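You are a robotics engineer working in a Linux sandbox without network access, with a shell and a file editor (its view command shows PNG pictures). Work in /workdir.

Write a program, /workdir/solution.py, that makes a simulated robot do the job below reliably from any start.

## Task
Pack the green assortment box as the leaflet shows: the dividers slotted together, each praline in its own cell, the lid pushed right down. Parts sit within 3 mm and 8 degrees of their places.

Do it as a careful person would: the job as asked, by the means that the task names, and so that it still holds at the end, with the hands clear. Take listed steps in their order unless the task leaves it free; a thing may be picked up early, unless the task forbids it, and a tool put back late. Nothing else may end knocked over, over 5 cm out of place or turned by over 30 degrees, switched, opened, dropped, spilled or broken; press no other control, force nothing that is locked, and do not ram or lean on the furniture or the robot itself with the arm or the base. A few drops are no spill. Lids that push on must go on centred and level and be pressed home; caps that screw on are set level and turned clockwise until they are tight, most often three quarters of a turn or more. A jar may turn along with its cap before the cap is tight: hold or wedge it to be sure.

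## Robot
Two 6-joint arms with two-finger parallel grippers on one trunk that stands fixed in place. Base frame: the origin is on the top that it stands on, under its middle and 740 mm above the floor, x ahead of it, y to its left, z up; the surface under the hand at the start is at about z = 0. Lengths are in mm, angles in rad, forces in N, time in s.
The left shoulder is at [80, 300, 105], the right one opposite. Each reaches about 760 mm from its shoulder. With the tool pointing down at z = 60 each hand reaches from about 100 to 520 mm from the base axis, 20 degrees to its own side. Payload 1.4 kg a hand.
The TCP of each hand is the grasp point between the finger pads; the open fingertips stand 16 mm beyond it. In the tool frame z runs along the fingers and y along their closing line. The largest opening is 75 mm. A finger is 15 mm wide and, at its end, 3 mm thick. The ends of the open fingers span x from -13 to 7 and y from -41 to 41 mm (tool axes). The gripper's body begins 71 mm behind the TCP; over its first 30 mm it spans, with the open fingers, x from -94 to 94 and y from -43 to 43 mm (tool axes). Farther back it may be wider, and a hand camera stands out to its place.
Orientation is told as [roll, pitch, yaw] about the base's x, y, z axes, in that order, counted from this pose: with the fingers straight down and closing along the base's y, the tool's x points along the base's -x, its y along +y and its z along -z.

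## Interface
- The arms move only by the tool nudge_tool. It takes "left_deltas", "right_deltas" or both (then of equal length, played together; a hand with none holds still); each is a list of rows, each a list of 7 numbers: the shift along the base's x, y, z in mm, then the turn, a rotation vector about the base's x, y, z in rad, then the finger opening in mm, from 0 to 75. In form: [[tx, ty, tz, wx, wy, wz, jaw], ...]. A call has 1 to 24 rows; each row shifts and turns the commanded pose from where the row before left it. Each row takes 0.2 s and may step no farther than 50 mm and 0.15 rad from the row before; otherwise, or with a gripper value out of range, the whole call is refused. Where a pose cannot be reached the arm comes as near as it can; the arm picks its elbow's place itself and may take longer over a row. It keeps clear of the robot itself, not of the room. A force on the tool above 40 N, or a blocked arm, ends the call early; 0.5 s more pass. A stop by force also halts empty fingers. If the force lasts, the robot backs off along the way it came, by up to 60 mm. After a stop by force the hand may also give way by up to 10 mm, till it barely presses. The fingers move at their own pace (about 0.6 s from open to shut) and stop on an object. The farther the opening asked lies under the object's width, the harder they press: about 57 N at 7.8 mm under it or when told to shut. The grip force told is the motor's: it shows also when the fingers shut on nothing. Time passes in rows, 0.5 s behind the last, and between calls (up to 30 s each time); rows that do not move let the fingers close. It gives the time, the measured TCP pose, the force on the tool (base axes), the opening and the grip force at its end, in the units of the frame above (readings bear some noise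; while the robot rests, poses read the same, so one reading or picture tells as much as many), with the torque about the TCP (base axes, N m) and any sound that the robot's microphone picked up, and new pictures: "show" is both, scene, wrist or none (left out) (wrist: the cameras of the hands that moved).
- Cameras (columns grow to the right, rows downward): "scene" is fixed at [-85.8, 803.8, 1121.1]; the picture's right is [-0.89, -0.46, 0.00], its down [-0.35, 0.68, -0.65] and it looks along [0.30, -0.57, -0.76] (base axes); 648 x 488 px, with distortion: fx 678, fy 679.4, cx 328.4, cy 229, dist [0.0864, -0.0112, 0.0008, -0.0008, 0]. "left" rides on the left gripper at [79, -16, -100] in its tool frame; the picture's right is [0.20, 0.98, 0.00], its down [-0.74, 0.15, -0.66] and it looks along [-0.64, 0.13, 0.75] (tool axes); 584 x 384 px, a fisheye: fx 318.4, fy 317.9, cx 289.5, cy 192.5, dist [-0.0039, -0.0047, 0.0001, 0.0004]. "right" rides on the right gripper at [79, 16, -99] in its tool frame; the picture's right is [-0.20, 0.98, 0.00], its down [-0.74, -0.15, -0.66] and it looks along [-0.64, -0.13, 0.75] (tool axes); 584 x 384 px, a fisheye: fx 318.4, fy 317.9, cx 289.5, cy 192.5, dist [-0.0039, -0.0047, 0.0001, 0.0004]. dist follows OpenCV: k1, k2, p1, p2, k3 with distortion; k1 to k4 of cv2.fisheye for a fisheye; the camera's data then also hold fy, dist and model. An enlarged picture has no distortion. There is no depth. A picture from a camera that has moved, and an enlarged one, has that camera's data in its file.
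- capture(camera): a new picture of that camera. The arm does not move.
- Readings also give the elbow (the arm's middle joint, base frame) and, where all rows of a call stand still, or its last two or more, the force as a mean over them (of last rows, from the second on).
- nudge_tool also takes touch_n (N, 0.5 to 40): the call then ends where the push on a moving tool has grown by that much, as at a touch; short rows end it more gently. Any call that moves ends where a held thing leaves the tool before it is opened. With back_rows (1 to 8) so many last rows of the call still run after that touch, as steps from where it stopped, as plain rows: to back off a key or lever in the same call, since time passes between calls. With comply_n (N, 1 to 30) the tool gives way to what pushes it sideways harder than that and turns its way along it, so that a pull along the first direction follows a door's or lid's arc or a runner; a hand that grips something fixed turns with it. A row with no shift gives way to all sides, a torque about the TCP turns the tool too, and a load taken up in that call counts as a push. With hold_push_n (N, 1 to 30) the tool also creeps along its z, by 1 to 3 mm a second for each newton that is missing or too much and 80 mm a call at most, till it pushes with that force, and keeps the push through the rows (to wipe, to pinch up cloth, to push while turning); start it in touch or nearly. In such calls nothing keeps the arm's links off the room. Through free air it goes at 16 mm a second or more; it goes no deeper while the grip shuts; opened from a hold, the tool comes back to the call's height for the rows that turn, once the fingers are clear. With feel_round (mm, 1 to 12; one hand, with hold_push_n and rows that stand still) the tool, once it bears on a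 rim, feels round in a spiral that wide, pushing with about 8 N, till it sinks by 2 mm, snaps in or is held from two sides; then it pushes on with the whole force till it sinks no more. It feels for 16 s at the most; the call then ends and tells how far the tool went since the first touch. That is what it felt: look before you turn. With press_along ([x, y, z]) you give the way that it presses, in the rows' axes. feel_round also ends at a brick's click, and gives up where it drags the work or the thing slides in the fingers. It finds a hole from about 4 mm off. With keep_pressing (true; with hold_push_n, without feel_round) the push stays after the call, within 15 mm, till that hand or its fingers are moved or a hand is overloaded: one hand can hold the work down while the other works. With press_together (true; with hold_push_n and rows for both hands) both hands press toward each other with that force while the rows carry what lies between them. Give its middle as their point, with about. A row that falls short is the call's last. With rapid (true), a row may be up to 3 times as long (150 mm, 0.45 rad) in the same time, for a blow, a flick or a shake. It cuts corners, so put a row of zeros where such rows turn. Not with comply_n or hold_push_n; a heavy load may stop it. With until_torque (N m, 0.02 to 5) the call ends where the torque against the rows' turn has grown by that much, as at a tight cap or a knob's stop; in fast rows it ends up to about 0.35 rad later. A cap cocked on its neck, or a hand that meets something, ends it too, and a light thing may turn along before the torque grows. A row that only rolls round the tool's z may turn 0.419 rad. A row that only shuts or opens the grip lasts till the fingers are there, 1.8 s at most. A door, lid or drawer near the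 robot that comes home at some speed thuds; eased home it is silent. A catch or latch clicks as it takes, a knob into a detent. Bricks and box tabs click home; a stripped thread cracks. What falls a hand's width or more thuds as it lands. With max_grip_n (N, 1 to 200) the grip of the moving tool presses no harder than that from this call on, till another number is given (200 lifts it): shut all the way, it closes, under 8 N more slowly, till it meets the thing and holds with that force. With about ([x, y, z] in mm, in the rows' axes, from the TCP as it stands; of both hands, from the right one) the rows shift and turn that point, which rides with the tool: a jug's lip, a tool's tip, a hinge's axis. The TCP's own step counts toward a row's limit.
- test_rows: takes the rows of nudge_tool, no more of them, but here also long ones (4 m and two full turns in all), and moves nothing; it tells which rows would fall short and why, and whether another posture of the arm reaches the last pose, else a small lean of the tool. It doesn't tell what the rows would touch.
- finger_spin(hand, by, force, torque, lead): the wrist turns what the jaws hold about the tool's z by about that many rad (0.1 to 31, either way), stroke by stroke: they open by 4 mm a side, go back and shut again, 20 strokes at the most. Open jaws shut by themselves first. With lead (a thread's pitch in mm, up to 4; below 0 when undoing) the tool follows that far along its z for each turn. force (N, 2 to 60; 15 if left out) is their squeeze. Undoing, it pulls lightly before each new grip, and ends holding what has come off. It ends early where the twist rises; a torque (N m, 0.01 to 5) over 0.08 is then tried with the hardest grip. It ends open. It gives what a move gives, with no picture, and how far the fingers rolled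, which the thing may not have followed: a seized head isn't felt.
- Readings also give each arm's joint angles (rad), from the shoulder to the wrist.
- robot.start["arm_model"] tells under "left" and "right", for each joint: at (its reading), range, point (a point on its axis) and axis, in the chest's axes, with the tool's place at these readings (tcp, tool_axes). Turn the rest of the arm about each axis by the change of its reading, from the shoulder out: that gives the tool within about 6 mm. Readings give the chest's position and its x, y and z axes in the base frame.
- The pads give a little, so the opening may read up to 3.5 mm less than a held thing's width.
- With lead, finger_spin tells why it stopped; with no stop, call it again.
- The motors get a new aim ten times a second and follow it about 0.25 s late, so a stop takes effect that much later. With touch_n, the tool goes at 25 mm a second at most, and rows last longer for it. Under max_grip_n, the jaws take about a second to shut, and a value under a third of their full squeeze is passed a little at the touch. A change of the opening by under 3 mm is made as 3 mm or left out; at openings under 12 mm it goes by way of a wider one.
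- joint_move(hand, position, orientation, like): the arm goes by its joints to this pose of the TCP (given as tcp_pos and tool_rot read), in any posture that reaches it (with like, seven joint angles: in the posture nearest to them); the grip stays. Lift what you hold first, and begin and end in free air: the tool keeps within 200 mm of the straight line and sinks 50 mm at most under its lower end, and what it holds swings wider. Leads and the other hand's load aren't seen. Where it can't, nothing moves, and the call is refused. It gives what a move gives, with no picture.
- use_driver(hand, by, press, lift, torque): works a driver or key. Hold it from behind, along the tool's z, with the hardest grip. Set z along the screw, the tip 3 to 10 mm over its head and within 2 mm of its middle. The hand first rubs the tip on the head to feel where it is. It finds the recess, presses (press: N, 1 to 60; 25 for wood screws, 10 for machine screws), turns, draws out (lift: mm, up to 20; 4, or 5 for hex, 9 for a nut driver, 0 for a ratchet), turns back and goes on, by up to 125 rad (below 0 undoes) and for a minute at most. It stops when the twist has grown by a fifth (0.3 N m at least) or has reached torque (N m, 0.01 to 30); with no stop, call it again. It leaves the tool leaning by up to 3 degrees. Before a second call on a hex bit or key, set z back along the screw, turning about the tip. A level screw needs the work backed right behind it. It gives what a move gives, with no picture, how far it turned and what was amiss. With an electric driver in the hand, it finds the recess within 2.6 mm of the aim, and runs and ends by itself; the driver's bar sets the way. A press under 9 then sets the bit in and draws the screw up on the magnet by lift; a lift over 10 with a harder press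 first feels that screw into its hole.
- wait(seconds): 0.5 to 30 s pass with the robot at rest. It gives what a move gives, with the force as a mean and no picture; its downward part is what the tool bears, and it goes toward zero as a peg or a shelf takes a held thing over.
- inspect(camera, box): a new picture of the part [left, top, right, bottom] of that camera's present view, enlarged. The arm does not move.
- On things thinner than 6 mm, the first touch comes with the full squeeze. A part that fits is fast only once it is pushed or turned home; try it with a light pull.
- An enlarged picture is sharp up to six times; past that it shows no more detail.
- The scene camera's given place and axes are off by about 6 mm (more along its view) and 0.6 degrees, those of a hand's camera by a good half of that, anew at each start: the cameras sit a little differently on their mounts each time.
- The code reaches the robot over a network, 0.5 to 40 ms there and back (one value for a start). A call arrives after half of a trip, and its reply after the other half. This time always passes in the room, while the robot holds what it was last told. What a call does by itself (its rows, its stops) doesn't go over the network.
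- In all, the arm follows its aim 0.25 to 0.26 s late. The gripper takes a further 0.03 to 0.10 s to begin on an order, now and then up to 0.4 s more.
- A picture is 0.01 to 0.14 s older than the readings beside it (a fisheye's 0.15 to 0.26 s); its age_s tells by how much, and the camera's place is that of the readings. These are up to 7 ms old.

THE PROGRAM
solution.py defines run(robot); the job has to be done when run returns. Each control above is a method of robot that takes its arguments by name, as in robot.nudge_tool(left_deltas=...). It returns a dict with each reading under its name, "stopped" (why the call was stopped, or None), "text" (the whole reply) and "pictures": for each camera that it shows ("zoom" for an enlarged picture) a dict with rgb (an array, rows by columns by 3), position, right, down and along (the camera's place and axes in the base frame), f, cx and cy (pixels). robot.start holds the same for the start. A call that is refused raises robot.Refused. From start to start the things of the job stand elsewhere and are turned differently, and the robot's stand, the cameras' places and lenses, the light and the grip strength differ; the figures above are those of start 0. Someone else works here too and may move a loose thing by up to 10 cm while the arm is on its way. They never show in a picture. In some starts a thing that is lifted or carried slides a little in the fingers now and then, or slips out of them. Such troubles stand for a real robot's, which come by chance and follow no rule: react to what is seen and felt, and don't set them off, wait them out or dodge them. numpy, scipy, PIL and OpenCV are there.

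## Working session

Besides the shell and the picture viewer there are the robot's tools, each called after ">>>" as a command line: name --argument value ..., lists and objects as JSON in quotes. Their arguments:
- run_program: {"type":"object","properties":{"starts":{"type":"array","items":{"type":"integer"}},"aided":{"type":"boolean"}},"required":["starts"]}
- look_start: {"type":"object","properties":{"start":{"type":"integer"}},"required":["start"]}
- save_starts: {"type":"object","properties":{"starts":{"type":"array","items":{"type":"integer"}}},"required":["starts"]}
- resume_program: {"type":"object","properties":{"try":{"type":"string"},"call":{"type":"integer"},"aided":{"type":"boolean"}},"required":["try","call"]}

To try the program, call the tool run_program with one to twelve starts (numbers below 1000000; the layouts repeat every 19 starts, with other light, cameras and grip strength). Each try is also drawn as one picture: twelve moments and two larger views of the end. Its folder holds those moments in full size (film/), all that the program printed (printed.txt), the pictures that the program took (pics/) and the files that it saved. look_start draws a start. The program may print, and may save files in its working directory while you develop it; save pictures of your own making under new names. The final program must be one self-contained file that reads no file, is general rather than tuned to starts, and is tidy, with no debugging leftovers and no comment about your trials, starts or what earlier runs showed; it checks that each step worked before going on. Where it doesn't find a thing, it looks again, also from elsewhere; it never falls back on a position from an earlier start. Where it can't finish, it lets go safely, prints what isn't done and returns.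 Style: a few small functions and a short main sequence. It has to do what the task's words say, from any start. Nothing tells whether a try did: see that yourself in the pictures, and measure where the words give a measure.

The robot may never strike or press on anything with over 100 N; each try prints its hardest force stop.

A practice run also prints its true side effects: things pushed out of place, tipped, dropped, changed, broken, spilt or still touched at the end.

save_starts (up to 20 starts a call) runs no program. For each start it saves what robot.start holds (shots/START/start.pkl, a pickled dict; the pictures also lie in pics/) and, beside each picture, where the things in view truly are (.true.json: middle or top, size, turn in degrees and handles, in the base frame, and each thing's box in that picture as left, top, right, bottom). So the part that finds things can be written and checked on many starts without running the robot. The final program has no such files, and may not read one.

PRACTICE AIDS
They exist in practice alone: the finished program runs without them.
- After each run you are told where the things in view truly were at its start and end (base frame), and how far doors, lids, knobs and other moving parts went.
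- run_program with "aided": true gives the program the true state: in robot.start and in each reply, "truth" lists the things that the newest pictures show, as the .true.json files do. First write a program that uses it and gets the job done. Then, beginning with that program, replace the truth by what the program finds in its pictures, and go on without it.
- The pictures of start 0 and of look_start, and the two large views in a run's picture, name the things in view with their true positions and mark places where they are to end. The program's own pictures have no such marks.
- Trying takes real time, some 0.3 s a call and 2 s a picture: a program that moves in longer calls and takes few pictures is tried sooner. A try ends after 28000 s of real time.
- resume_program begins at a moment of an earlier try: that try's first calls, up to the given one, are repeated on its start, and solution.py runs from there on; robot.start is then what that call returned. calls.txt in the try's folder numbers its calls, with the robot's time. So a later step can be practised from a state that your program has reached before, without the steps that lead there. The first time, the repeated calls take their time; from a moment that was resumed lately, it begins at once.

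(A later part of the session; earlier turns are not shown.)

>>> run_program --starts '[47,57,59,61,62,63,64,65,66,67,68,69]' --aided true

```text
start 47: the program ran to its end; ended at 1009 s after 912 calls; force stops 0; side effects: wj dark broken; picture: runs/034_start47/film.png
truly, at the start (base frame, mm): assortment box middle [280.0, -123.0, 11.0], turned 119.0 degrees; long divider middle [284.0, 166.0, 14.0], turned -94.0 degrees; short divider middle [204.0, 172.0, 14.0], turned -94.0 degrees; short divider middle [244.0, 169.0, 14.0], turned -94.0 degrees; dark praline middle [339.0, -345.0, 16.0], turned -62.0 degrees; white praline middle [273.0, -285.0, 16.0], turned -130.0 degrees; raspberry praline middle [339.0, -405.0, 16.0], turned -45.0 degrees; pistachio praline middle [273.0, -405.0, 16.0], turned -96.0 degrees; orange praline middle [339.0, -285.0, 16.0], turned -79.0 degrees; violet praline middle [273.0, -345.0, 16.0], turned -113.0 degrees; assortment box lid middle [383.0, 229.0, 32.0], turned -78.0 degrees; leaflet middle [512.0, -180.0, 133.0], turned -90.0 degrees; praline tray middle [306.0, -345.0, 4.0], turned -90.0 degrees; divider rack middle [279.0, 166.0, 5.0], turned -94.0 degrees
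truly, at the end (base frame, mm): assortment box middle [217.0, -58.0, 11.0], turned 119.0 degrees; long divider middle [217.0, -57.0, 13.0], turned -61.0 degrees; short divider middle [227.0, -74.0, 13.0], turned -151.0 degrees; short divider middle [208.0, -40.0, 13.0], turned -151.0 degrees; dark praline middle [218.0, -100.0, 16.0], turned 121.0 degrees; white praline middle [200.0, -66.0, 16.0], turned -64.0 degrees; raspberry praline middle [181.0, -34.0, 16.0], turned 121.0 degrees; pistachio praline middle [253.0, -83.0, 16.0], turned 119.0 degrees; orange praline middle [234.0, -49.0, 16.0], turned 118.0 degrees; violet praline middle [215.0, -14.0, 16.0], turned -60.0 degrees; assortment box lid middle [218.0, -57.0, 29.0], turned -61.0 degrees; praline tray middle [306.0, -345.0, 4.0], turned -90.0 degrees; divider rack middle [280.0, 166.0, 5.0], turned -94.0 degrees; leaflet middle [512.0, -180.0, 133.0], turned -90.0 degrees
[604] RETRY the pistachio praline no longer lies as it did [ 278.4 -403.1   74.3]
Done: the box is packed and closed.

start 57: the program ran to its end; ended at 909 s after 839 calls; force stops 0; side effects: none; picture: runs/034_start57/film.png
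truly, at the start (base frame, mm): assortment box middle [309.0, -24.0, 11.0], turned -22.0 degrees; long divider middle [286.0, 320.0, 14.0], turned -85.0 degrees; short divider middle [206.0, 313.0, 14.0], turned -85.0 degrees; short divider middle [246.0, 316.0, 14.0], turned -85.0 degrees; dark praline middle [339.0, -233.0, 16.0], turned -62.0 degrees; white praline middle [273.0, -173.0, 16.0], turned -130.0 degrees; raspberry praline middle [338.0, -293.0, 16.0], turned -45.0 degrees; pistachio praline middle [272.0, -293.0, 16.0], turned -96.0 degrees; orange praline middle [339.0, -173.0, 16.0], turned -79.0 degrees; violet praline middle [273.0, -233.0, 16.0], turned -113.0 degrees; assortment box lid middle [366.0, 378.0, 33.0], turned 8.0 degrees; praline tray middle [306.0, -233.0, 4.0], turned -90.0 degrees; divider rack middle [281.0, 319.0, 5.0], turned -85.0 degrees; leaflet middle [569.0, -24.0, 133.0], turned -100.0 degrees
truly, at the end (base frame, mm): assortment box middle [199.0, -26.0, 11.0], turned -19.0 degrees; long divider middle [200.0, -25.0, 13.0], turned 161.0 degrees; short divider middle [217.0, -32.0, 13.0], turned 71.0 degrees; short divider middle [182.0, -19.0, 13.0], turned 71.0 degrees; dark praline middle [229.0, -57.0, 16.0], turned -19.0 degrees; white praline middle [193.0, -43.0, 16.0], turned 161.0 degrees; raspberry praline middle [157.0, -30.0, 16.0], turned 158.0 degrees; pistachio praline middle [241.0, -20.0, 16.0], turned 159.0 degrees; orange praline middle [206.0, -8.0, 16.0], turned 161.0 degrees; violet praline middle [170.0, 6.0, 16.0], turned -19.0 degrees; assortment box lid middle [199.0, -25.0, 29.0], turned -19.0 degrees; divider rack middle [281.0, 319.0, 5.0], turned -85.0 degrees; praline tray middle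 [306.0, -233.0, 4.0], turned -90.0 degrees; leaflet middle [569.0, -24.0, 133.0], turned -100.0 degrees
Done: the box is packed and closed.

start 59: the program ran to its end; ended at 769 s after 648 calls; force stops 0; side effects: none; picture: runs/034_start59/film.png
truly, at the start (base frame, mm): assortment box middle [243.0, -128.0, 11.0], turned -69.0 degrees; long divider middle [261.0, 175.0, 14.0], turned -94.0 degrees; short divider middle [181.0, 180.0, 14.0], turned -94.0 degrees; short divider middle [221.0, 177.0, 14.0], turned -94.0 degrees; dark praline middle [289.0, -335.0, 16.0], turned -61.0 degrees; white praline middle [222.0, -276.0, 16.0], turned -129.0 degrees; raspberry praline middle [290.0, -395.0, 16.0], turned -44.0 degrees; pistachio praline middle [224.0, -396.0, 16.0], turned -95.0 degrees; orange praline middle [288.0, -275.0, 16.0], turned -78.0 degrees; violet praline middle [224.0, -336.0, 16.0], turned -112.0 degrees; assortment box lid middle [340.0, 111.0, 33.0], turned -103.0 degrees; praline tray middle [256.0, -335.0, 4.0], turned -89.0 degrees; leaflet middle [522.0, -119.0, 133.0], turned -86.0 degrees; divider rack middle [256.0, 175.0, 5.0], turned -94.0 degrees
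truly, at the end (base frame, mm): assortment box middle [205.0, -45.0, 11.0], turned -68.0 degrees; long divider middle [205.0, -45.0, 13.0], turned -68.0 degrees; short divider middle [211.0, -63.0, 13.0], turned 22.0 degrees; short divider middle [198.0, -27.0, 13.0], turned 22.0 degrees; dark praline middle [202.0, -87.0, 16.0], turned 112.0 degrees; white praline middle [189.0, -52.0, 16.0], turned -72.0 degrees; raspberry praline middle [173.0, -17.0, 16.0], turned 112.0 degrees; pistachio praline middle [236.0, -72.0, 16.0], turned 111.0 degrees; orange praline middle [223.0, -37.0, 16.0], turned 112.0 degrees; violet praline middle [209.0, -4.0, 16.0], turned -68.0 degrees; assortment box lid middle [204.0, -45.0, 29.0], turned -68.0 degrees; praline tray middle [256.0, -335.0, 4.0], turned -89.0 degrees; divider rack middle [256.0, 175.0, 5.0], turned -94.0 degrees; leaflet middle [522.0, -119.0, 133.0], turned -86.0 degrees
Done: the box is packed and closed.

start 61: the program ran to its end; ended at 821 s after 780 calls; force stops 0; side effects: none; picture: runs/034_start61/film.png
truly, at the start (base frame, mm): assortment box middle [229.0, -77.0, 11.0], turned -7.0 degrees; long divider middle [311.0, 195.0, 14.0], turned -90.0 degrees; short divider middle [231.0, 195.0, 14.0], turned -90.0 degrees; short divider middle [271.0, 195.0, 14.0], turned -90.0 degrees; dark praline middle [339.0, -295.0, 16.0], turned -62.0 degrees; white praline middle [273.0, -235.0, 16.0], turned -130.0 degrees; raspberry praline middle [339.0, -355.0, 16.0], turned -45.0 degrees; pistachio praline middle [273.0, -355.0, 16.0], turned -96.0 degrees; orange praline middle [339.0, -235.0, 16.0], turned -79.0 degrees; violet praline middle [273.0, -295.0, 16.0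], turned -113.0 degrees; assortment box lid middle [372.0, 195.0, 35.0], turned -90.0 degrees; praline tray middle [306.0, -295.0, 4.0], turned -90.0 degrees; divider rack middle [306.0, 195.0, 5.0], turned -90.0 degrees; leaflet middle [557.0, -134.0, 133.0], turned -78.0 degrees
truly, at the end (base frame, mm): assortment box middle [208.0, -27.0, 11.0], turned -8.0 degrees; long divider middle [208.0, -28.0, 13.0], turned -8.0 degrees; short divider middle [227.0, -30.0, 13.0], turned -98.0 degrees; short divider middle [190.0, -25.0, 13.0], turned -98.0 degrees; dark praline middle [172.0, -4.0, 16.0], turned -7.0 degrees; white praline middle [211.0, -9.0, 16.0], turned 172.0 degrees; raspberry praline middle [248.0, -14.0, 16.0], turned -9.0 degrees; pistachio praline middle [168.0, -41.0, 16.0], turned -8.0 degrees; orange praline middle [205.0, -47.0, 16.0], turned 172.0 degrees; violet praline middle [243.0, -53.0, 16.0], turned 173.0 degrees; assortment box lid middle [209.0, -26.0, 29.0], turned -8.0 degrees; praline tray middle [306.0, -295.0, 4.0], turned -90.0 degrees; divider rack middle [307.0, 195.0, 5.0], turned -90.0 degrees; leaflet middle [557.0, -134.0, 133.0], turned -78.0 degrees
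Done: the box is packed and closed.

start 62: the program ran to its end; ended at 947 s after 792 calls; force stops 0; side effects: wj violet broken; picture: runs/034_start62/film.png
truly, at the start (base frame, mm): assortment box middle [296.0, 121.0, 11.0], turned -51.0 degrees; long divider middle [290.0, 355.0, 14.0], turned -99.0 degrees; short divider middle [211.0, 368.0, 14.0], turned -99.0 degrees; short divider middle [250.0, 362.0, 14.0], turned -99.0 degrees; dark praline middle [339.0, -145.0, 16.0], turned -62.0 degrees; white praline middle [273.0, -85.0, 16.0], turned -130.0 degrees; raspberry praline middle [339.0, -205.0, 16.0], turned -45.0 degrees; pistachio praline middle [273.0, -205.0, 16.0], turned -96.0 degrees; orange praline middle [339.0, -85.0, 16.0], turned -79.0 degrees; violet praline middle [273.0, -145.0, 16.0], turned -113.0 degrees; assortment box lid middle [396.0, 395.0, 33.0], turned -3.0 degrees; divider rack middle [285.0, 356.0, 5.0], turned -99.0 degrees; praline tray middle [306.0, -145.0, 4.0], turned -90.0 degrees; leaflet middle [531.0, 11.0, 133.0], turned -96.0 degrees
truly, at the end (base frame, mm): assortment box middle [211.0, 53.0, 11.0], turned -50.0 degrees; long divider middle [212.0, 53.0, 13.0], turned 130.0 degrees; short divider middle [199.0, 67.0, 13.0], turned 40.0 degrees; short divider middle [223.0, 38.0, 13.0], turned 40.0 degrees; dark praline middle [222.0, 10.0, 16.0], turned 130.0 degrees; white praline middle [198.0, 40.0, 16.0], turned -49.0 degrees; raspberry praline middle [172.0, 71.0, 16.0], turned 129.0 degrees; pistachio praline middle [250.0, 37.0, 16.0], turned -50.0 degrees; orange praline middle [226.0, 65.0, 16.0], turned -50.0 degrees; violet praline middle [203.0, 96.0, 16.0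], turned -48.0 degrees; assortment box lid middle [211.0, 52.0, 29.0], turned -50.0 degrees; divider rack middle [285.0, 356.0, 5.0], turned -99.0 degrees; praline tray middle [306.0, -145.0, 4.0], turned -90.0 degrees; leaflet middle [531.0, 11.0, 133.0], turned -96.0 degrees
[276] RETRY the box no longer lies as it did [ 270.2 -270.7  136. ]
[320] RETRY the box no longer lies as it did [ 271.5 -271.2  136.7]
Done: the box is packed and closed.

start 63: the program ran to its end; ended at 831 s after 760 calls; force stops 0; side effects: none; picture: runs/034_start63/film.png
truly, at the start (base frame, mm): assortment box middle [319.0, 54.0, 11.0], turned 150.0 degrees; long divider middle [280.0, 304.0, 14.0], turned -118.0 degrees; short divider middle [210.0, 342.0, 14.0], turned -118.0 degrees; short divider middle [245.0, 323.0, 14.0], turned -118.0 degrees; dark praline middle [340.0, -174.0, 16.0], turned -64.0 degrees; white praline middle [276.0, -112.0, 16.0], turned -132.0 degrees; raspberry praline middle [338.0, -234.0, 16.0], turned -47.0 degrees; pistachio praline middle [272.0, -232.0, 16.0], turned -98.0 degrees; orange praline middle [342.0, -114.0, 16.0], turned -81.0 degrees; violet praline middle [274.0, -172.0, 16.0], turned -115.0 degrees; assortment box lid middle [334.0, 275.0, 35.0], turned -118.0 degrees; divider rack middle [276.0, 306.0, 5.0], turned -118.0 degrees; praline tray middle [307.0, -173.0, 4.0], turned -92.0 degrees; leaflet middle [552.0, 120.0, 133.0], turned -96.0 degrees
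truly, at the end (base frame, mm): assortment box middle [206.0, 46.0, 11.0], turned 150.0 degrees; long divider middle [206.0, 46.0, 13.0], turned 150.0 degrees; short divider middle [222.0, 37.0, 13.0], turned 60.0 degrees; short divider middle [190.0, 55.0, 13.0], turned 60.0 degrees; dark praline middle [230.0, 12.0, 16.0], turned 151.0 degrees; white praline middle [197.0, 30.0, 16.0], turned -29.0 degrees; raspberry praline middle [164.0, 49.0, 16.0], turned 148.0 degrees; pistachio praline middle [248.0, 45.0, 16.0], turned -30.0 degrees; orange praline middle [217.0, 63.0, 16.0], turned -30.0 degrees; violet praline middle [183.0, 82.0, 16.0], turned -29.0 degrees; assortment box lid middle [207.0, 46.0, 29.0], turned 150.0 degrees; divider rack middle [274.0, 307.0, 5.0], turned -118.0 degrees; praline tray middle [307.0, -173.0, 4.0], turned -92.0 degrees; leaflet middle [552.0, 120.0, 133.0], turned -96.0 degrees
Done: the box is packed and closed.

start 64: the program ran to its end; ended at 943 s after 881 calls; force stops 0; side effects: none; picture: runs/034_start64/film.png
truly, at the start (base frame, mm): assortment box middle [319.0, 69.0, 11.0], turned 59.0 degrees; long divider middle [291.0, 343.0, 14.0], turned -82.0 degrees; short divider middle [212.0, 333.0, 14.0], turned -82.0 degrees; short divider middle [251.0, 338.0, 14.0], turned -82.0 degrees; dark praline middle [337.0, -142.0, 16.0], turned -65.0 degrees; white praline middle [275.0, -78.0, 16.0], turned -133.0 degrees; raspberry praline middle [334.0, -201.0, 16.0], turned -48.0 degrees; pistachio praline middle [268.0, -198.0, 16.0], turned -99.0 degrees; orange praline middle [341.0, -82.0, 16.0], turned -82.0 degrees; violet praline middle [272.0, -138.0, 16.0], turned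 -116.0 degrees; assortment box lid middle [351.0, 352.0, 35.0], turned -82.0 degrees; divider rack middle [286.0, 343.0, 5.0], turned -82.0 degrees; praline tray middle [304.0, -140.0, 4.0], turned -93.0 degrees; leaflet middle [567.0, 6.0, 133.0], turned -80.0 degrees
truly, at the end (base frame, mm): assortment box middle [197.0, 29.0, 11.0], turned 57.0 degrees; long divider middle [196.0, 29.0, 13.0], turned 57.0 degrees; short divider middle [187.0, 13.0, 13.0], turned 147.0 degrees; short divider middle [207.0, 44.0, 13.0], turned 148.0 degrees; dark praline middle [161.0, 6.0, 16.0], turned -122.0 degrees; white praline middle [181.0, 39.0, 16.0], turned -121.0 degrees; raspberry praline middle [201.0, 72.0, 16.0], turned 58.0 degrees; pistachio praline middle [192.0, -14.0, 16.0], turned -123.0 degrees; orange praline middle [211.0, 19.0, 16.0], turned -122.0 degrees; violet praline middle [234.0, 50.0, 16.0], turned -121.0 degrees; assortment box lid middle [197.0, 28.0, 29.0], turned 58.0 degrees; divider rack middle [286.0, 343.0, 5.0], turned -82.0 degrees; praline tray middle [304.0, -140.0, 4.0], turned -93.0 degrees; leaflet middle [567.0, 6.0, 133.0], turned -80.0 degrees
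[560] RETRY the pistachio praline no longer lies as it did [ 266.3 -192.6   74.9]
Done: the box is packed and closed.

start 65: the program ran to its end; ended at 691 s after 671 calls; force stops 0; side effects: none; picture: runs/034_start65/film.png
truly, at the start (base frame, mm): assortment box middle [249.0, -59.0, 11.0], turned -148.0 degrees; long divider middle [248.0, 226.0, 14.0], turned -83.0 degrees; short divider middle [208.0, 222.0, 14.0], turned -83.0 degrees; dark praline middle [274.0, -301.0, 16.0], turned -76.0 degrees; white praline middle [224.0, -227.0, 16.0], turned -144.0 degrees; raspberry praline middle [260.0, -359.0, 16.0], turned -59.0 degrees; pistachio praline middle [196.0, -343.0, 16.0], turned -110.0 degrees; orange praline middle [289.0, -242.0, 16.0], turned -93.0 degrees; violet praline middle [210.0, -285.0, 16.0], turned -127.0 degrees; assortment box lid middle [327.0, 260.0, 35.0], turned -72.0 degrees; praline tray middle [242.0, -293.0, 4.0], turned -104.0 degrees; divider rack middle [243.0, 226.0, 5.0], turned -83.0 degrees; leaflet middle [509.0, -78.0, 133.0], turned -99.0 degrees
truly, at the end (base frame, mm): assortment box middle [206.0, -38.0, 11.0], turned -147.0 degrees; long divider middle [206.0, -38.0, 13.0], turned -147.0 degrees; short divider middle [190.0, -48.0, 13.0], turned -57.0 degrees; short divider middle [222.0, -27.0, 13.0], turned -57.0 degrees; dark praline middle [163.0, -42.0, 16.0], turned 34.0 degrees; white praline middle [195.0, -22.0, 16.0], turned -148.0 degrees; raspberry praline middle [228.0, -1.0, 16.0], turned 32.0 degrees; pistachio praline middle [183.0, -75.0, 16.0], turned -148.0 degrees; orange praline middle [216.0, -53.0, 16.0], turned -146.0 degrees; violet praline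 middle [248.0, -32.0, 16.0], turned -147.0 degrees; assortment box lid middle [206.0, -37.0, 29.0], turned -147.0 degrees; praline tray middle [242.0, -293.0, 4.0], turned -104.0 degrees; divider rack middle [243.0, 226.0, 5.0], turned -84.0 degrees; leaflet middle [509.0, -78.0, 133.0], turned -99.0 degrees
Done: the box is packed and closed.

start 66: the program ran to its end; ended at 985 s after 928 calls; force stops 0; side effects: wj raspberry broken; picture: runs/034_start66/film.png
truly, at the start (base frame, mm): assortment box middle [280.0, -123.0, 11.0], turned 119.0 degrees; long divider middle [284.0, 166.0, 14.0], turned -94.0 degrees; short divider middle [204.0, 172.0, 14.0], turned -94.0 degrees; short divider middle [244.0, 169.0, 14.0], turned -94.0 degrees; dark praline middle [339.0, -345.0, 16.0], turned -62.0 degrees; white praline middle [273.0, -285.0, 16.0], turned -130.0 degrees; raspberry praline middle [339.0, -405.0, 16.0], turned -45.0 degrees; pistachio praline middle [273.0, -405.0, 16.0], turned -96.0 degrees; orange praline middle [339.0, -285.0, 16.0], turned -79.0 degrees; violet praline middle [273.0, -345.0, 16.0], turned -113.0 degrees; assortment box lid middle [383.0, 229.0, 32.0], turned -78.0 degrees; leaflet middle [514.0, -181.0, 133.0], turned -90.0 degrees; praline tray middle [306.0, -345.0, 4.0], turned -90.0 degrees; divider rack middle [279.0, 166.0, 5.0], turned -94.0 degrees
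truly, at the end (base frame, mm): assortment box middle [219.0, -57.0, 11.0], turned 121.0 degrees; long divider middle [219.0, -57.0, 13.0], turned -60.0 degrees; short divider middle [228.0, -73.0, 13.0], turned -149.0 degrees; short divider middle [209.0, -41.0, 13.0], turned -149.0 degrees; dark praline middle [222.0, -99.0, 16.0], turned 121.0 degrees; white praline middle [201.0, -66.0, 16.0], turned -58.0 degrees; raspberry praline middle [181.0, -35.0, 16.0], turned 118.0 degrees; pistachio praline middle [255.0, -80.0, 16.0], turned 120.0 degrees; orange praline middle [235.0, -45.0, 16.0], turned 121.0 degrees; violet praline middle [216.0, -14.0, 16.0], turned -58.0 degrees; assortment box lid middle [218.0, -56.0, 29.0], turned -59.0 degrees; praline tray middle [306.0, -345.0, 4.0], turned -90.0 degrees; divider rack middle [281.0, 166.0, 5.0], turned -94.0 degrees; leaflet middle [514.0, -181.0, 133.0], turned -90.0 degrees
Done: the box is packed and closed.

start 67: the program ran to its end; ended at 739 s after 658 calls; force stops 0; side effects: none; picture: runs/034_start67/film.png
truly, at the start (base frame, mm): assortment box middle [267.0, 14.0, 11.0], turned 130.0 degrees; long divider middle [305.0, 285.0, 14.0], turned -116.0 degrees; short divider middle [233.0, 320.0, 14.0], turned -116.0 degrees; short divider middle [269.0, 302.0, 14.0], turned -116.0 degrees; dark praline middle [332.0, -242.0, 16.0], turned -68.0 degrees; white praline middle [273.0, -175.0, 16.0], turned -136.0 degrees; raspberry praline middle [326.0, -302.0, 16.0], turned -51.0 degrees; pistachio praline middle [260.0, -294.0, 16.0], turned -102.0 degrees; orange praline middle [339.0, -182.0, 16.0], turned -85.0 degrees; violet praline middle [267.0,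 -235.0, 16.0], turned -119.0 degrees; assortment box lid middle [360.0, 259.0, 35.0], turned -116.0 degrees; divider rack middle [301.0, 287.0, 5.0], turned -116.0 degrees; praline tray middle [300.0, -238.0, 4.0], turned -96.0 degrees; leaflet middle [511.0, -85.0, 133.0], turned -89.0 degrees
truly, at the end (base frame, mm): assortment box middle [267.0, 15.0, 11.0], turned 130.0 degrees; long divider middle [267.0, 15.0, 13.0], turned 130.0 degrees; short divider middle [279.0, 1.0, 13.0], turned 40.0 degrees; short divider middle [254.0, 30.0, 13.0], turned 40.0 degrees; dark praline middle [277.0, -25.0, 16.0], turned 131.0 degrees; white praline middle [252.0, 3.0, 16.0], turned -50.0 degrees; raspberry praline middle [228.0, 33.0, 16.0], turned 132.0 degrees; pistachio praline middle [307.0, -1.0, 16.0], turned -50.0 degrees; orange praline middle [282.0, 28.0, 16.0], turned -49.0 degrees; violet praline middle [257.0, 58.0, 16.0], turned -49.0 degrees; assortment box lid middle [267.0, 16.0, 29.0], turned 131.0 degrees; divider rack middle [299.0, 288.0, 5.0], turned -116.0 degrees; praline tray middle [300.0, -238.0, 4.0], turned -96.0 degrees; leaflet middle [511.0, -85.0, 133.0], turned -89.0 degrees
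Done: the box is packed and closed.

start 68: the program ran to its end; ended at 721 s after 679 calls; force stops 0; side effects: none; picture: runs/034_start68/film.png
truly, at the start (base frame, mm): assortment box middle [239.0, -3.0, 11.0], turned -72.0 degrees; long divider middle [311.0, 245.0, 14.0], turned -90.0 degrees; short divider middle [231.0, 245.0, 14.0], turned -90.0 degrees; short divider middle [271.0, 245.0, 14.0], turned -90.0 degrees; dark praline middle [331.0, -230.0, 16.0], turned -68.0 degrees; white praline middle [271.0, -164.0, 16.0], turned -136.0 degrees; raspberry praline middle [325.0, -289.0, 16.0], turned -51.0 degrees; pistachio praline middle [259.0, -283.0, 16.0], turned -102.0 degrees; orange praline middle [336.0, -170.0, 16.0], turned -85.0 degrees; violet praline middle [265.0, -223.0, 16.0], turned -119.0 degrees; assortment box lid middle [385.0, 166.0, 33.0], turned -95.0 degrees; divider rack middle [306.0, 245.0, 5.0], turned -90.0 degrees; praline tray middle [298.0, -226.0, 4.0], turned -96.0 degrees; leaflet middle [555.0, 34.0, 133.0], turned -89.0 degrees
truly, at the end (base frame, mm): assortment box middle [241.0, -3.0, 11.0], turned -72.0 degrees; long divider middle [241.0, -4.0, 13.0], turned -72.0 degrees; short divider middle [247.0, -22.0, 13.0], turned 17.0 degrees; short divider middle [236.0, 14.0, 13.0], turned 18.0 degrees; dark praline middle [235.0, -46.0, 16.0], turned 107.0 degrees; white praline middle [223.0, -9.0, 16.0], turned -74.0 degrees; raspberry praline middle [212.0, 27.0, 16.0], turned 105.0 degrees; pistachio praline middle [271.0, -34.0, 16.0], turned -73.0 degrees; orange praline middle [258.0, 3.0, 16.0], turned -72.0 degrees; violet praline middle [248.0, 37.0, 16.0], turned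 -72.0 degrees; assortment box lid middle [241.0, -3.0, 29.0], turned -72.0 degrees; divider rack middle [308.0, 245.0, 5.0], turned -90.0 degrees; praline tray middle [298.0, -226.0, 4.0], turned -96.0 degrees; leaflet middle [555.0, 34.0, 133.0], turned -89.0 degrees
Done: the box is packed and closed.

start 69: the program ran to its end; ended at 751 s after 657 calls; force stops 0; side effects: none; picture: runs/034_start69/film.png
truly, at the start (base frame, mm): assortment box middle [304.0, 2.0, 11.0], turned -47.0 degrees; long divider middle [297.0, 266.0, 14.0], turned -100.0 degrees; short divider middle [219.0, 280.0, 14.0], turned -100.0 degrees; short divider middle [258.0, 273.0, 14.0], turned -100.0 degrees; dark praline middle [339.0, -245.0, 16.0], turned -62.0 degrees; white praline middle [273.0, -185.0, 16.0], turned -130.0 degrees; raspberry praline middle [339.0, -305.0, 16.0], turned -45.0 degrees; pistachio praline middle [273.0, -305.0, 16.0], turned -96.0 degrees; orange praline middle [339.0, -185.0, 16.0], turned -79.0 degrees; violet praline middle [273.0, -245.0, 16.0], turned -113.0 degrees; assortment box lid middle [403.0, 298.0, 34.0], turned -161.0 degrees; divider rack middle [292.0, 267.0, 5.0], turned -100.0 degrees; praline tray middle [306.0, -245.0, 4.0], turned -90.0 degrees; leaflet middle [568.0, -22.0, 133.0], turned -90.0 degrees
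truly, at the end (base frame, mm): assortment box middle [204.0, 3.0, 11.0], turned -46.0 degrees; long divider middle [204.0, 3.0, 13.0], turned 134.0 degrees; short divider middle [217.0, -10.0, 13.0], turned 44.0 degrees; short divider middle [191.0, 17.0, 13.0], turned 44.0 degrees; dark praline middle [216.0, -38.0, 16.0], turned 134.0 degrees; white praline middle [191.0, -9.0, 16.0], turned -46.0 degrees; raspberry praline middle [164.0, 18.0, 16.0], turned 133.0 degrees; pistachio praline middle [245.0, -11.0, 16.0], turned -46.0 degrees; orange praline middle [219.0, 18.0, 16.0], turned -45.0 degrees; violet praline middle [192.0, 43.0, 16.0], turned -46.0 degrees; assortment box lid middle [204.0, 3.0, 29.0], turned 134.0 degrees; divider rack middle [292.0, 267.0, 5.0], turned -100.0 degrees; praline tray middle [306.0, -245.0, 4.0], turned -90.0 degrees; leaflet middle [568.0, -22.0, 133.0], turned -90.0 degrees
Done: the box is packed and closed.
```

```bash
cd /workdir; cat dev/g2.py; for r in 47 62 66; do grep -E "gripped|RETRY|STOPP|WEDG|TEXT" runs/034_start$r/full.txt | cut -c1-120; echo; done
```

```text
import pickle,sys,re,glob
for run in sys.argv[1:]:
    L=pickle.load(open(f'{run}/log.pkl','rb'))
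    for l in open(f'{run}/full.txt'):
        m=re.match(r'\[(\d+)\] gripped (\w+) praline',l)
        if m:
            i=int(m[1]); j0=i
            while L[j0-1][0]=='joint_move' or 'max_grip_n' in L[j0-1][1]: j0-=1
            if j0==i and L[i][2]['right_grasp_force']<9: continue
            s=''
            for j in range(j0-1,i+3):
                n,k,o=L[j]
                if n=='nudge_tool': s+=' | %.1f%s>%s/%s %.1fs%s'%(k['right_deltas'][-1][6],'m'*('max_grip_n' in k),o['right_finger_gap'],o['right_grasp_force'],o['time']-L[j-1][2].get('time',0),' STOP'*bool(o['stopped']))
                elif n=='joint_move': s+=' | jm>%s/%s'%(o['right_finger_gap'],o['right_grasp_force'])
            print(run[9:],i,m[2][:4],s)
[32] gripped box gap 2.7 F 14.2 held err [-0.1  0.1 -0.1  0.3  0.1 -0.2]
[70] gripped box gap 2.7 F 14.7 held err [ 0.6 -0.   0.2 -0.1  0.   0.1]
[113] gripped long divider gap 0.8 F 52.3 held err [-0.   0.  -0.8  0.1  0.  -0.1]
[217] gripped short divider gap 1.1 F 54.0 held err [ 0.7  0.   0.4  0.  -0.2  0. ]
[340] gripped short divider gap 1.5 F 20.5 held err [-0.4 -0.1  0.1 -0.2  0.1 -0.1]
[425] gripped raspberry praline gap 21.8 F 6.9 held err [ 0.1 -0.   1.  -0.1  0.1  0.2]
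[480] gripped white praline gap 25.1 F 5.0 held err [-0.1  0.  -0.8  0.1  0.1  0. ]
[530] gripped dark praline gap 19.3 F 8.6 held err [ 1.6  0.1 -0.7  0.2 -0.1  0.1]
[583] gripped dark praline gap 19.2 F 6.8 held err [-0.2 -0.1 -0.3 -0.1  0.1  0.2]
[604] RETRY the pistachio praline no longer lies as it did [ 278.4 -403.1   74.3]
[643] gripped pistachio praline gap 23.8 F 6.3 held err [-0.   0.1 -0.6  0.2 -0.1 -0. ]
[708] gripped orange praline gap 23.9 F 6.0 held err [-0.2  0.1 -0.7  0.1 -0.1  0.1]
[774] gripped violet praline gap 21.1 F 6.2 held err [ 0.1  0.   0.   0.  -0.   0.1]
[853] gripped lid gap 16.2 F 21.3 held err [-0.4  0.1 -0.2  0.1  0.  -0.3]

[22] gripped box gap 2.5 F 14.0 held err [ 0.4  0.1 -0.6  0.1  0.  -0.1]
[56] gripped long divider gap 1.2 F 18.6 held err [ 0.1 -0.  -0.6 -0.1  0.  -0.1]
[120] gripped short divider gap 1.5 F 19.6 held err [-0.4 -0.  -0.2  0.1  0.1  0.1]
[180] gripped short divider gap 1.2 F 19.6 held err [ 0.1  0.  -0.3 -0.   0.1 -0.1]
[261] gripped box gap 2.5 F 14.4 held err [ 0.7  0.1 -0.8  0.  -0.1 -0.2]
[276] RETRY the box no longer lies as it did [ 270.2 -270.7  136. ]
[306] gripped box gap 2.5 F 15.1 held err [ 0.5  0.1 -1.   0.1 -0.2 -0.1]
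[320] RETRY the box no longer lies as it did [ 271.5 -271.2  136.7]
[352] gripped box gap 2.5 F 14.6 held err [ 0.6  0.1 -0.1  0.1 -0.1 -0.1]
[387] gripped raspberry praline gap 21.5 F 7.6 held err [ 0.2  0.   0.3  0.1 -0.  -0.2]
[439] gripped white praline gap 25.0 F 5.7 held err [-0.  -0.  -0.1 -0.1  0.2  0. ]
[493] gripped dark praline gap 22.0 F 6.5 held err [ 0.2 -0.  -0.3 -0.1 -0.  -0.1]
[553] gripped pistachio praline gap 23.8 F 10.2 held err [ 0.2  0.  -0.5  0.1  0.  -0.1]
[612] gripped orange praline gap 24.0 F 6.1 held err [-0.4  0.  -0.2  0.1  0.   0.1]
[667] gripped violet praline gap 18.0 F 20.7 held err [ 0.6 -0.1 -0.3 -0.1 -0.1 -0.1]
[750] gripped lid gap 16.2 F 22.4 held err [-0.7  0.1 -0.1  0.1  0.1 -0. ]

[28] gripped box gap 2.6 F 14.2 held err [ 0.1  0.  -0.2  0.1 -0.   0.1]
[63] gripped box gap 2.6 F 15.1 held err [-0.5  0.  -0.3  0.1  0.1 -0.2]
[109] gripped long divider gap 1.0 F 53.5 held err [-0.9 -0.   0.2 -0.1  0.1 -0.3]
[190] gripped short divider gap 1.7 F 19.9 held err [ 0.5  0.   0.7 -0.  -0.   0.1]
[380] gripped short divider gap 1.7 F 20.5 held err [ 0.3  0.   0.4 -0.1  0.1  0.3]
[484] gripped raspberry praline gap 19.1 F 19.2 held err [ 0.1  0.  -0.   0.1  0.   0.1]
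[537] gripped white praline gap 24.8 F 6.2 held err [-0.2  0.1 -1.1  0.1  0.1 -0.1]
[592] gripped dark praline gap 22.1 F 6.8 held err [-0.4  0.  -0.2  0.1 -0.  -0.1]
[644] gripped pistachio praline gap 23.8 F 6.8 held err [-0.1 -0.   1.2 -0.1  0.1 -0.1]
[706] gripped orange praline gap 23.1 F 8.4 held err [-0.4 -0.1  0.4 -0.1  0.1  0.1]
[771] gripped violet praline gap 21.1 F 6.5 held err [ 0.6 -0.1 -0.1 -0.2 -0.2  0.1]
[861] gripped lid gap 16.2 F 22.3 held err [-0.3 -0.1 -0.5 -0.1  0.1 -0.1]
```

```bash
cd /workdir; cat > dev/g3.py <<'E'
import pickle,sys,re,glob
for d in sorted(sum([glob.glob('/workdir/runs/%s*'%p) for p in sys.argv[1:]],[])):
    L=pickle.load(open(d+'/log.pkl','rb'))
    for l in open(d+'/full.txt'):
        m=re.match(r'\[(\d+)\] gripped (\w+) praline',l)
        if m:
            i=int(m[1]); W=dict(dark=22.0,white=24.9,raspberry=21.9,pistachio=23.8,orange=24.0,violet=21.1)[m[2]]
            o=L[i][2]; p=L[i-1][2]
            print(d[-11:],i,m[2][:4],'pre %.1f/%.1f cmd %.1f'%(p['right_finger_gap'],p['right_finger_gap']-W,L[i-1][1]['right_deltas'][-1][6]),'t %.2f dt %.2f'%(p['time'],o['time']-p['time']),'dent %.1f F %.1f'%(W-o['right_finger_gap'],o['right_grasp_force']),'next dent %.1f F %.1f'%(W-L[i+1][2]['right_finger_gap'],L[i+1][2]['right_grasp_force']),l.split('err')[1][:8].strip(),'<<<' if W-o['right_finger_gap']>0.7 else '')
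E
python3 dev/g3.py 032 033 034 > tmp/g3.txt; wc -l tmp/g3.txt; grep "<<<" tmp/g3.txt; echo; grep -E "start(47|62|66)" tmp/g3.txt; cat dev/m_grip.py | tail -50
```

```text
34 tmp/g3.txt



def run(robot):
    arm = Arm(robot, "right"); arm.calibrate()
    def go(jaws, **k):
        return robot.nudge_tool(right_deltas=[[0, 0, 0, 0, 0, 0, float(j)] for j in jaws], **k)
    M = [(4, 8)] * 5
    k0 = int(abs(robot.start['right_tcp_pos'][2]) * 10) % 5
    for k, kind in enumerate(("raspberry", "white", "dark", "orange", "violet")):
        part = make_praline(kind, np.eye(4)); w = part.width
        n, cap = M[(k + k0) % 5]
        T = find(arm, part, np.array([280, -255.]))
        real = arm.fingers
        class Stop(Exception): pass
        def stop(*a): raise Stop
        arm.fingers = stop
        try: take(arm, part, T)
        except Stop: pass
        except Setback: arm.fingers = real; lift(arm, 30); continue
        arm.fingers = real
        out = []
        dents = 0
        for i in range(16):
            g0 = go([w + 10.5 + RANDOM.uniform(-1.53, 1.53)], max_grip_n=200)['right_finger_gap']
            o = o2 = go([0], max_grip_n=cap)
            o2 = go([0] * 2)
            if i in (0, 8):
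                for _ in range(12): o3 = go([0] * 24); robot.wait(seconds=3)
                out.append('[hold %.1f/%.0f]' % (o3['right_finger_gap'] - w, o3['right_grasp_force']))
            g, f = o2['right_finger_gap'], o2['right_grasp_force']
            out.append('%.1f>%.1f/%.0f%s%s' % (g0 - w, g - w, f, 'S' * bool(o['stopped'] or o2['stopped']), '(%.0f)' % o['right_grasp_force'] * (o['right_grasp_force'] > f + 3)))
            dents += g - w + min(f, 8) / 6 < -1.7
            if dents > 1: break
        print('one:', cap, kind[:4], len(out)); print('cyc', n, cap, kind, ' '.join(out))
        go([w + 11] * 3, max_grip_n=200); arm.jaw = w + 11; arm.reset_aim(); lift(arm, 30)Traceback (most recent call last):
  File "/workdir/dev/g3.py", line 9, in <module>
    print(d[-11:],i,m[2][:4],'pre %.1f/%.1f cmd %.1f'%(p['right_finger_gap'],p['right_finger_gap']-W,L[i-1][1]['right_deltas'][-1][6]),'t %.2f dt %.2f'%(p['time'],o['time']-p['time']),'dent %.1f F %.1f'%(W-o['right_finger_gap'],o['right_grasp_force']),'next dent %.1f F %.1f'%(W-L[i+1][2]['right_finger_gap'],L[i+1][2]['right_grasp_force']),l.split('err')[1][:8].strip(),'<<<' if W-o['right_finger_gap']>0.7 else '')
                                                                                                                                                                                                                                                                                       ~~~~~~~~~^^^^^^^^^^^^^^^^^^^^
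KeyError: 'right_finger_gap'
```

```bash
cd /workdir; sed -i "s/o=L\[i\]\[2\]; p=L\[i-1\]\[2\]/o=L[i][2]; p=L[i-1][2]; nx=[x[2] for x in L[i+1:] if 'right_finger_gap' in x[2]][0]; p=[x[2] for x in L[:i] if 'right_finger_gap' in x[2]][-1]/; s/L\[i+1\]\[2\]\['right/nx['right/g; s/ cmd %.1f'/'/; s/,L\[i-1\]\[1\]\['right_deltas'\]\[-1\]\[6\])/)/" dev/g3.py; python3 dev/g3.py 032 033 034 > tmp/g3.txt; wc -l tmp/g3.txt; grep "<<<" tmp/g3.txt; echo; grep -E "start(47|62|66)" tmp/g3.txt
```

```text
193 tmp/g3.txt
/032_start4 580 oran pre 35.8/11.8 t 624.20 dt 1.70 dent 0.8 F 9.0 next dent 0.8 F 9.3 [-0.3 - <<<
/032_start4 633 viol pre 32.8/11.7 t 681.40 dt 1.40 dent 0.7 F 10.5 next dent 0.7 F 10.7 [ 0.3 - <<<
033_start43 385 whit pre 37.1/12.2 t 463.40 dt 1.30 dent 0.8 F 9.1 next dent 0.8 F 9.3 [-0.5 - <<<
033_start54 665 oran pre 36.1/12.1 t 746.70 dt 1.30 dent 1.0 F 8.4 next dent 1.0 F 8.8 [-0.  - <<<
034_start47 530 dark pre 34.0/12.0 t 584.10 dt 2.40 dent 2.7 F 8.6 next dent 3.0 F 7.6 [ 1.6 <<<
034_start47 583 dark pre 34.0/12.0 t 640.30 dt 1.70 dent 2.8 F 6.8 next dent 2.8 F 6.8 [-0.2 - <<<
034_start57 695 viol pre 33.1/12.0 t 746.60 dt 1.70 dent 0.9 F 8.7 next dent 0.9 F 8.7 [ 0.7 - <<<
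034_start62 667 viol pre 32.5/11.4 t 801.70 dt 2.00 dent 3.1 F 20.7 next dent 3.3 F 6.8 [ 0.6 - <<<
034_start64 470 whit pre 36.7/11.8 t 517.50 dt 1.30 dent 0.8 F 9.7 next dent 0.8 F 9.4 [ 0.6 <<<
034_start66 484 rasp pre 33.7/11.8 t 505.20 dt 2.10 dent 2.8 F 19.2 next dent 5.1 F 7.5 y pralin <<<
034_start66 706 oran pre 36.0/12.0 t 747.00 dt 1.50 dent 0.9 F 8.4 next dent 0.9 F 8.4 [-0.4 - <<<
034_start69 500 oran pre 35.9/11.9 t 573.00 dt 1.40 dent 0.9 F 8.1 next dent 0.9 F 8.3 [ 0.5 - <<<

033_start47 375 rasp pre 33.7/11.8 t 408.60 dt 1.50 dent 0.1 F 6.0 next dent -0.2 F 6.9 y pralin 
033_start47 430 whit pre 37.0/12.1 t 477.40 dt 1.50 dent -0.2 F 5.6 next dent -0.2 F 5.7 [ 0.1 - 
033_start47 485 dark pre 34.0/12.0 t 536.10 dt 1.60 dent -0.1 F 6.4 next dent -0.1 F 6.6 [ 0.6 
034_start47 425 rasp pre 33.5/11.6 t 465.70 dt 1.50 dent 0.1 F 6.9 next dent 0.1 F 7.1 y pralin 
034_start47 480 whit pre 37.0/12.1 t 528.30 dt 1.50 dent -0.2 F 5.0 next dent -0.2 F 5.3 [-0.1 
034_start47 530 dark pre 34.0/12.0 t 584.10 dt 2.40 dent 2.7 F 8.6 next dent 3.0 F 7.6 [ 1.6 <<<
034_start47 583 dark pre 34.0/12.0 t 640.30 dt 1.70 dent 2.8 F 6.8 next dent 2.8 F 6.8 [-0.2 - <<<
034_start47 643 pist pre 35.7/11.9 t 709.10 dt 1.50 dent 0.0 F 6.3 next dent 0.0 F 6.4 [-0. 
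034_start47 708 oran pre 36.0/12.0 t 781.30 dt 1.50 dent 0.1 F 6.0 next dent 0.1 F 6.5 [-0.2 
034_start47 774 viol pre 33.0/11.9 t 853.90 dt 1.50 dent 0.0 F 6.2 next dent 0.0 F 6.8 [ 0.1 
034_start62 387 rasp pre 33.0/11.1 t 482.40 dt 1.50 dent 0.4 F 7.6 next dent 0.4 F 7.9 y pralin 
034_start62 439 whit pre 37.0/12.1 t 543.60 dt 1.50 dent -0.1 F 5.7 next dent -0.1 F 6.0 [-0.  - 
034_start62 493 dark pre 34.0/12.0 t 608.00 dt 1.50 dent 0.0 F 6.5 next dent 0.0 F 6.3 [ 0.2 - 
034_start62 553 pist pre 35.0/11.2 t 676.80 dt 1.50 dent 0.0 F 10.2 next dent 0.0 F 10.4 [ 0.2 
034_start62 612 oran pre 36.0/12.0 t 742.20 dt 1.50 dent 0.0 F 6.1 next dent 0.0 F 6.1 [-0.4 
034_start62 667 viol pre 32.5/11.4 t 801.70 dt 2.00 dent 3.1 F 20.7 next dent 3.3 F 6.8 [ 0.6 - <<<
034_start66 484 rasp pre 33.7/11.8 t 505.20 dt 2.10 dent 2.8 F 19.2 next dent 5.1 F 7.5 y pralin <<<
034_start66 537 whit pre 36.6/11.7 t 564.60 dt 1.50 dent 0.1 F 6.2 next dent 0.1 F 6.1 [-0.2 
034_start66 592 dark pre 34.0/12.0 t 620.00 dt 1.50 dent -0.1 F 6.8 next dent -0.1 F 7.2 [-0.4 
034_start66 644 pist pre 35.6/11.8 t 679.10 dt 1.70 dent 0.0 F 6.8 next dent 0.0 F 6.8 [-0.1 - 
034_start66 706 oran pre 36.0/12.0 t 747.00 dt 1.50 dent 0.9 F 8.4 next dent 0.9 F 8.4 [-0.4 - <<<
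034_start66 771 viol pre 33.0/11.9 t 818.00 dt 1.50 dent 0.0 F 6.5 next dent 0.0 F 6.7 [ 0.6 - 
```

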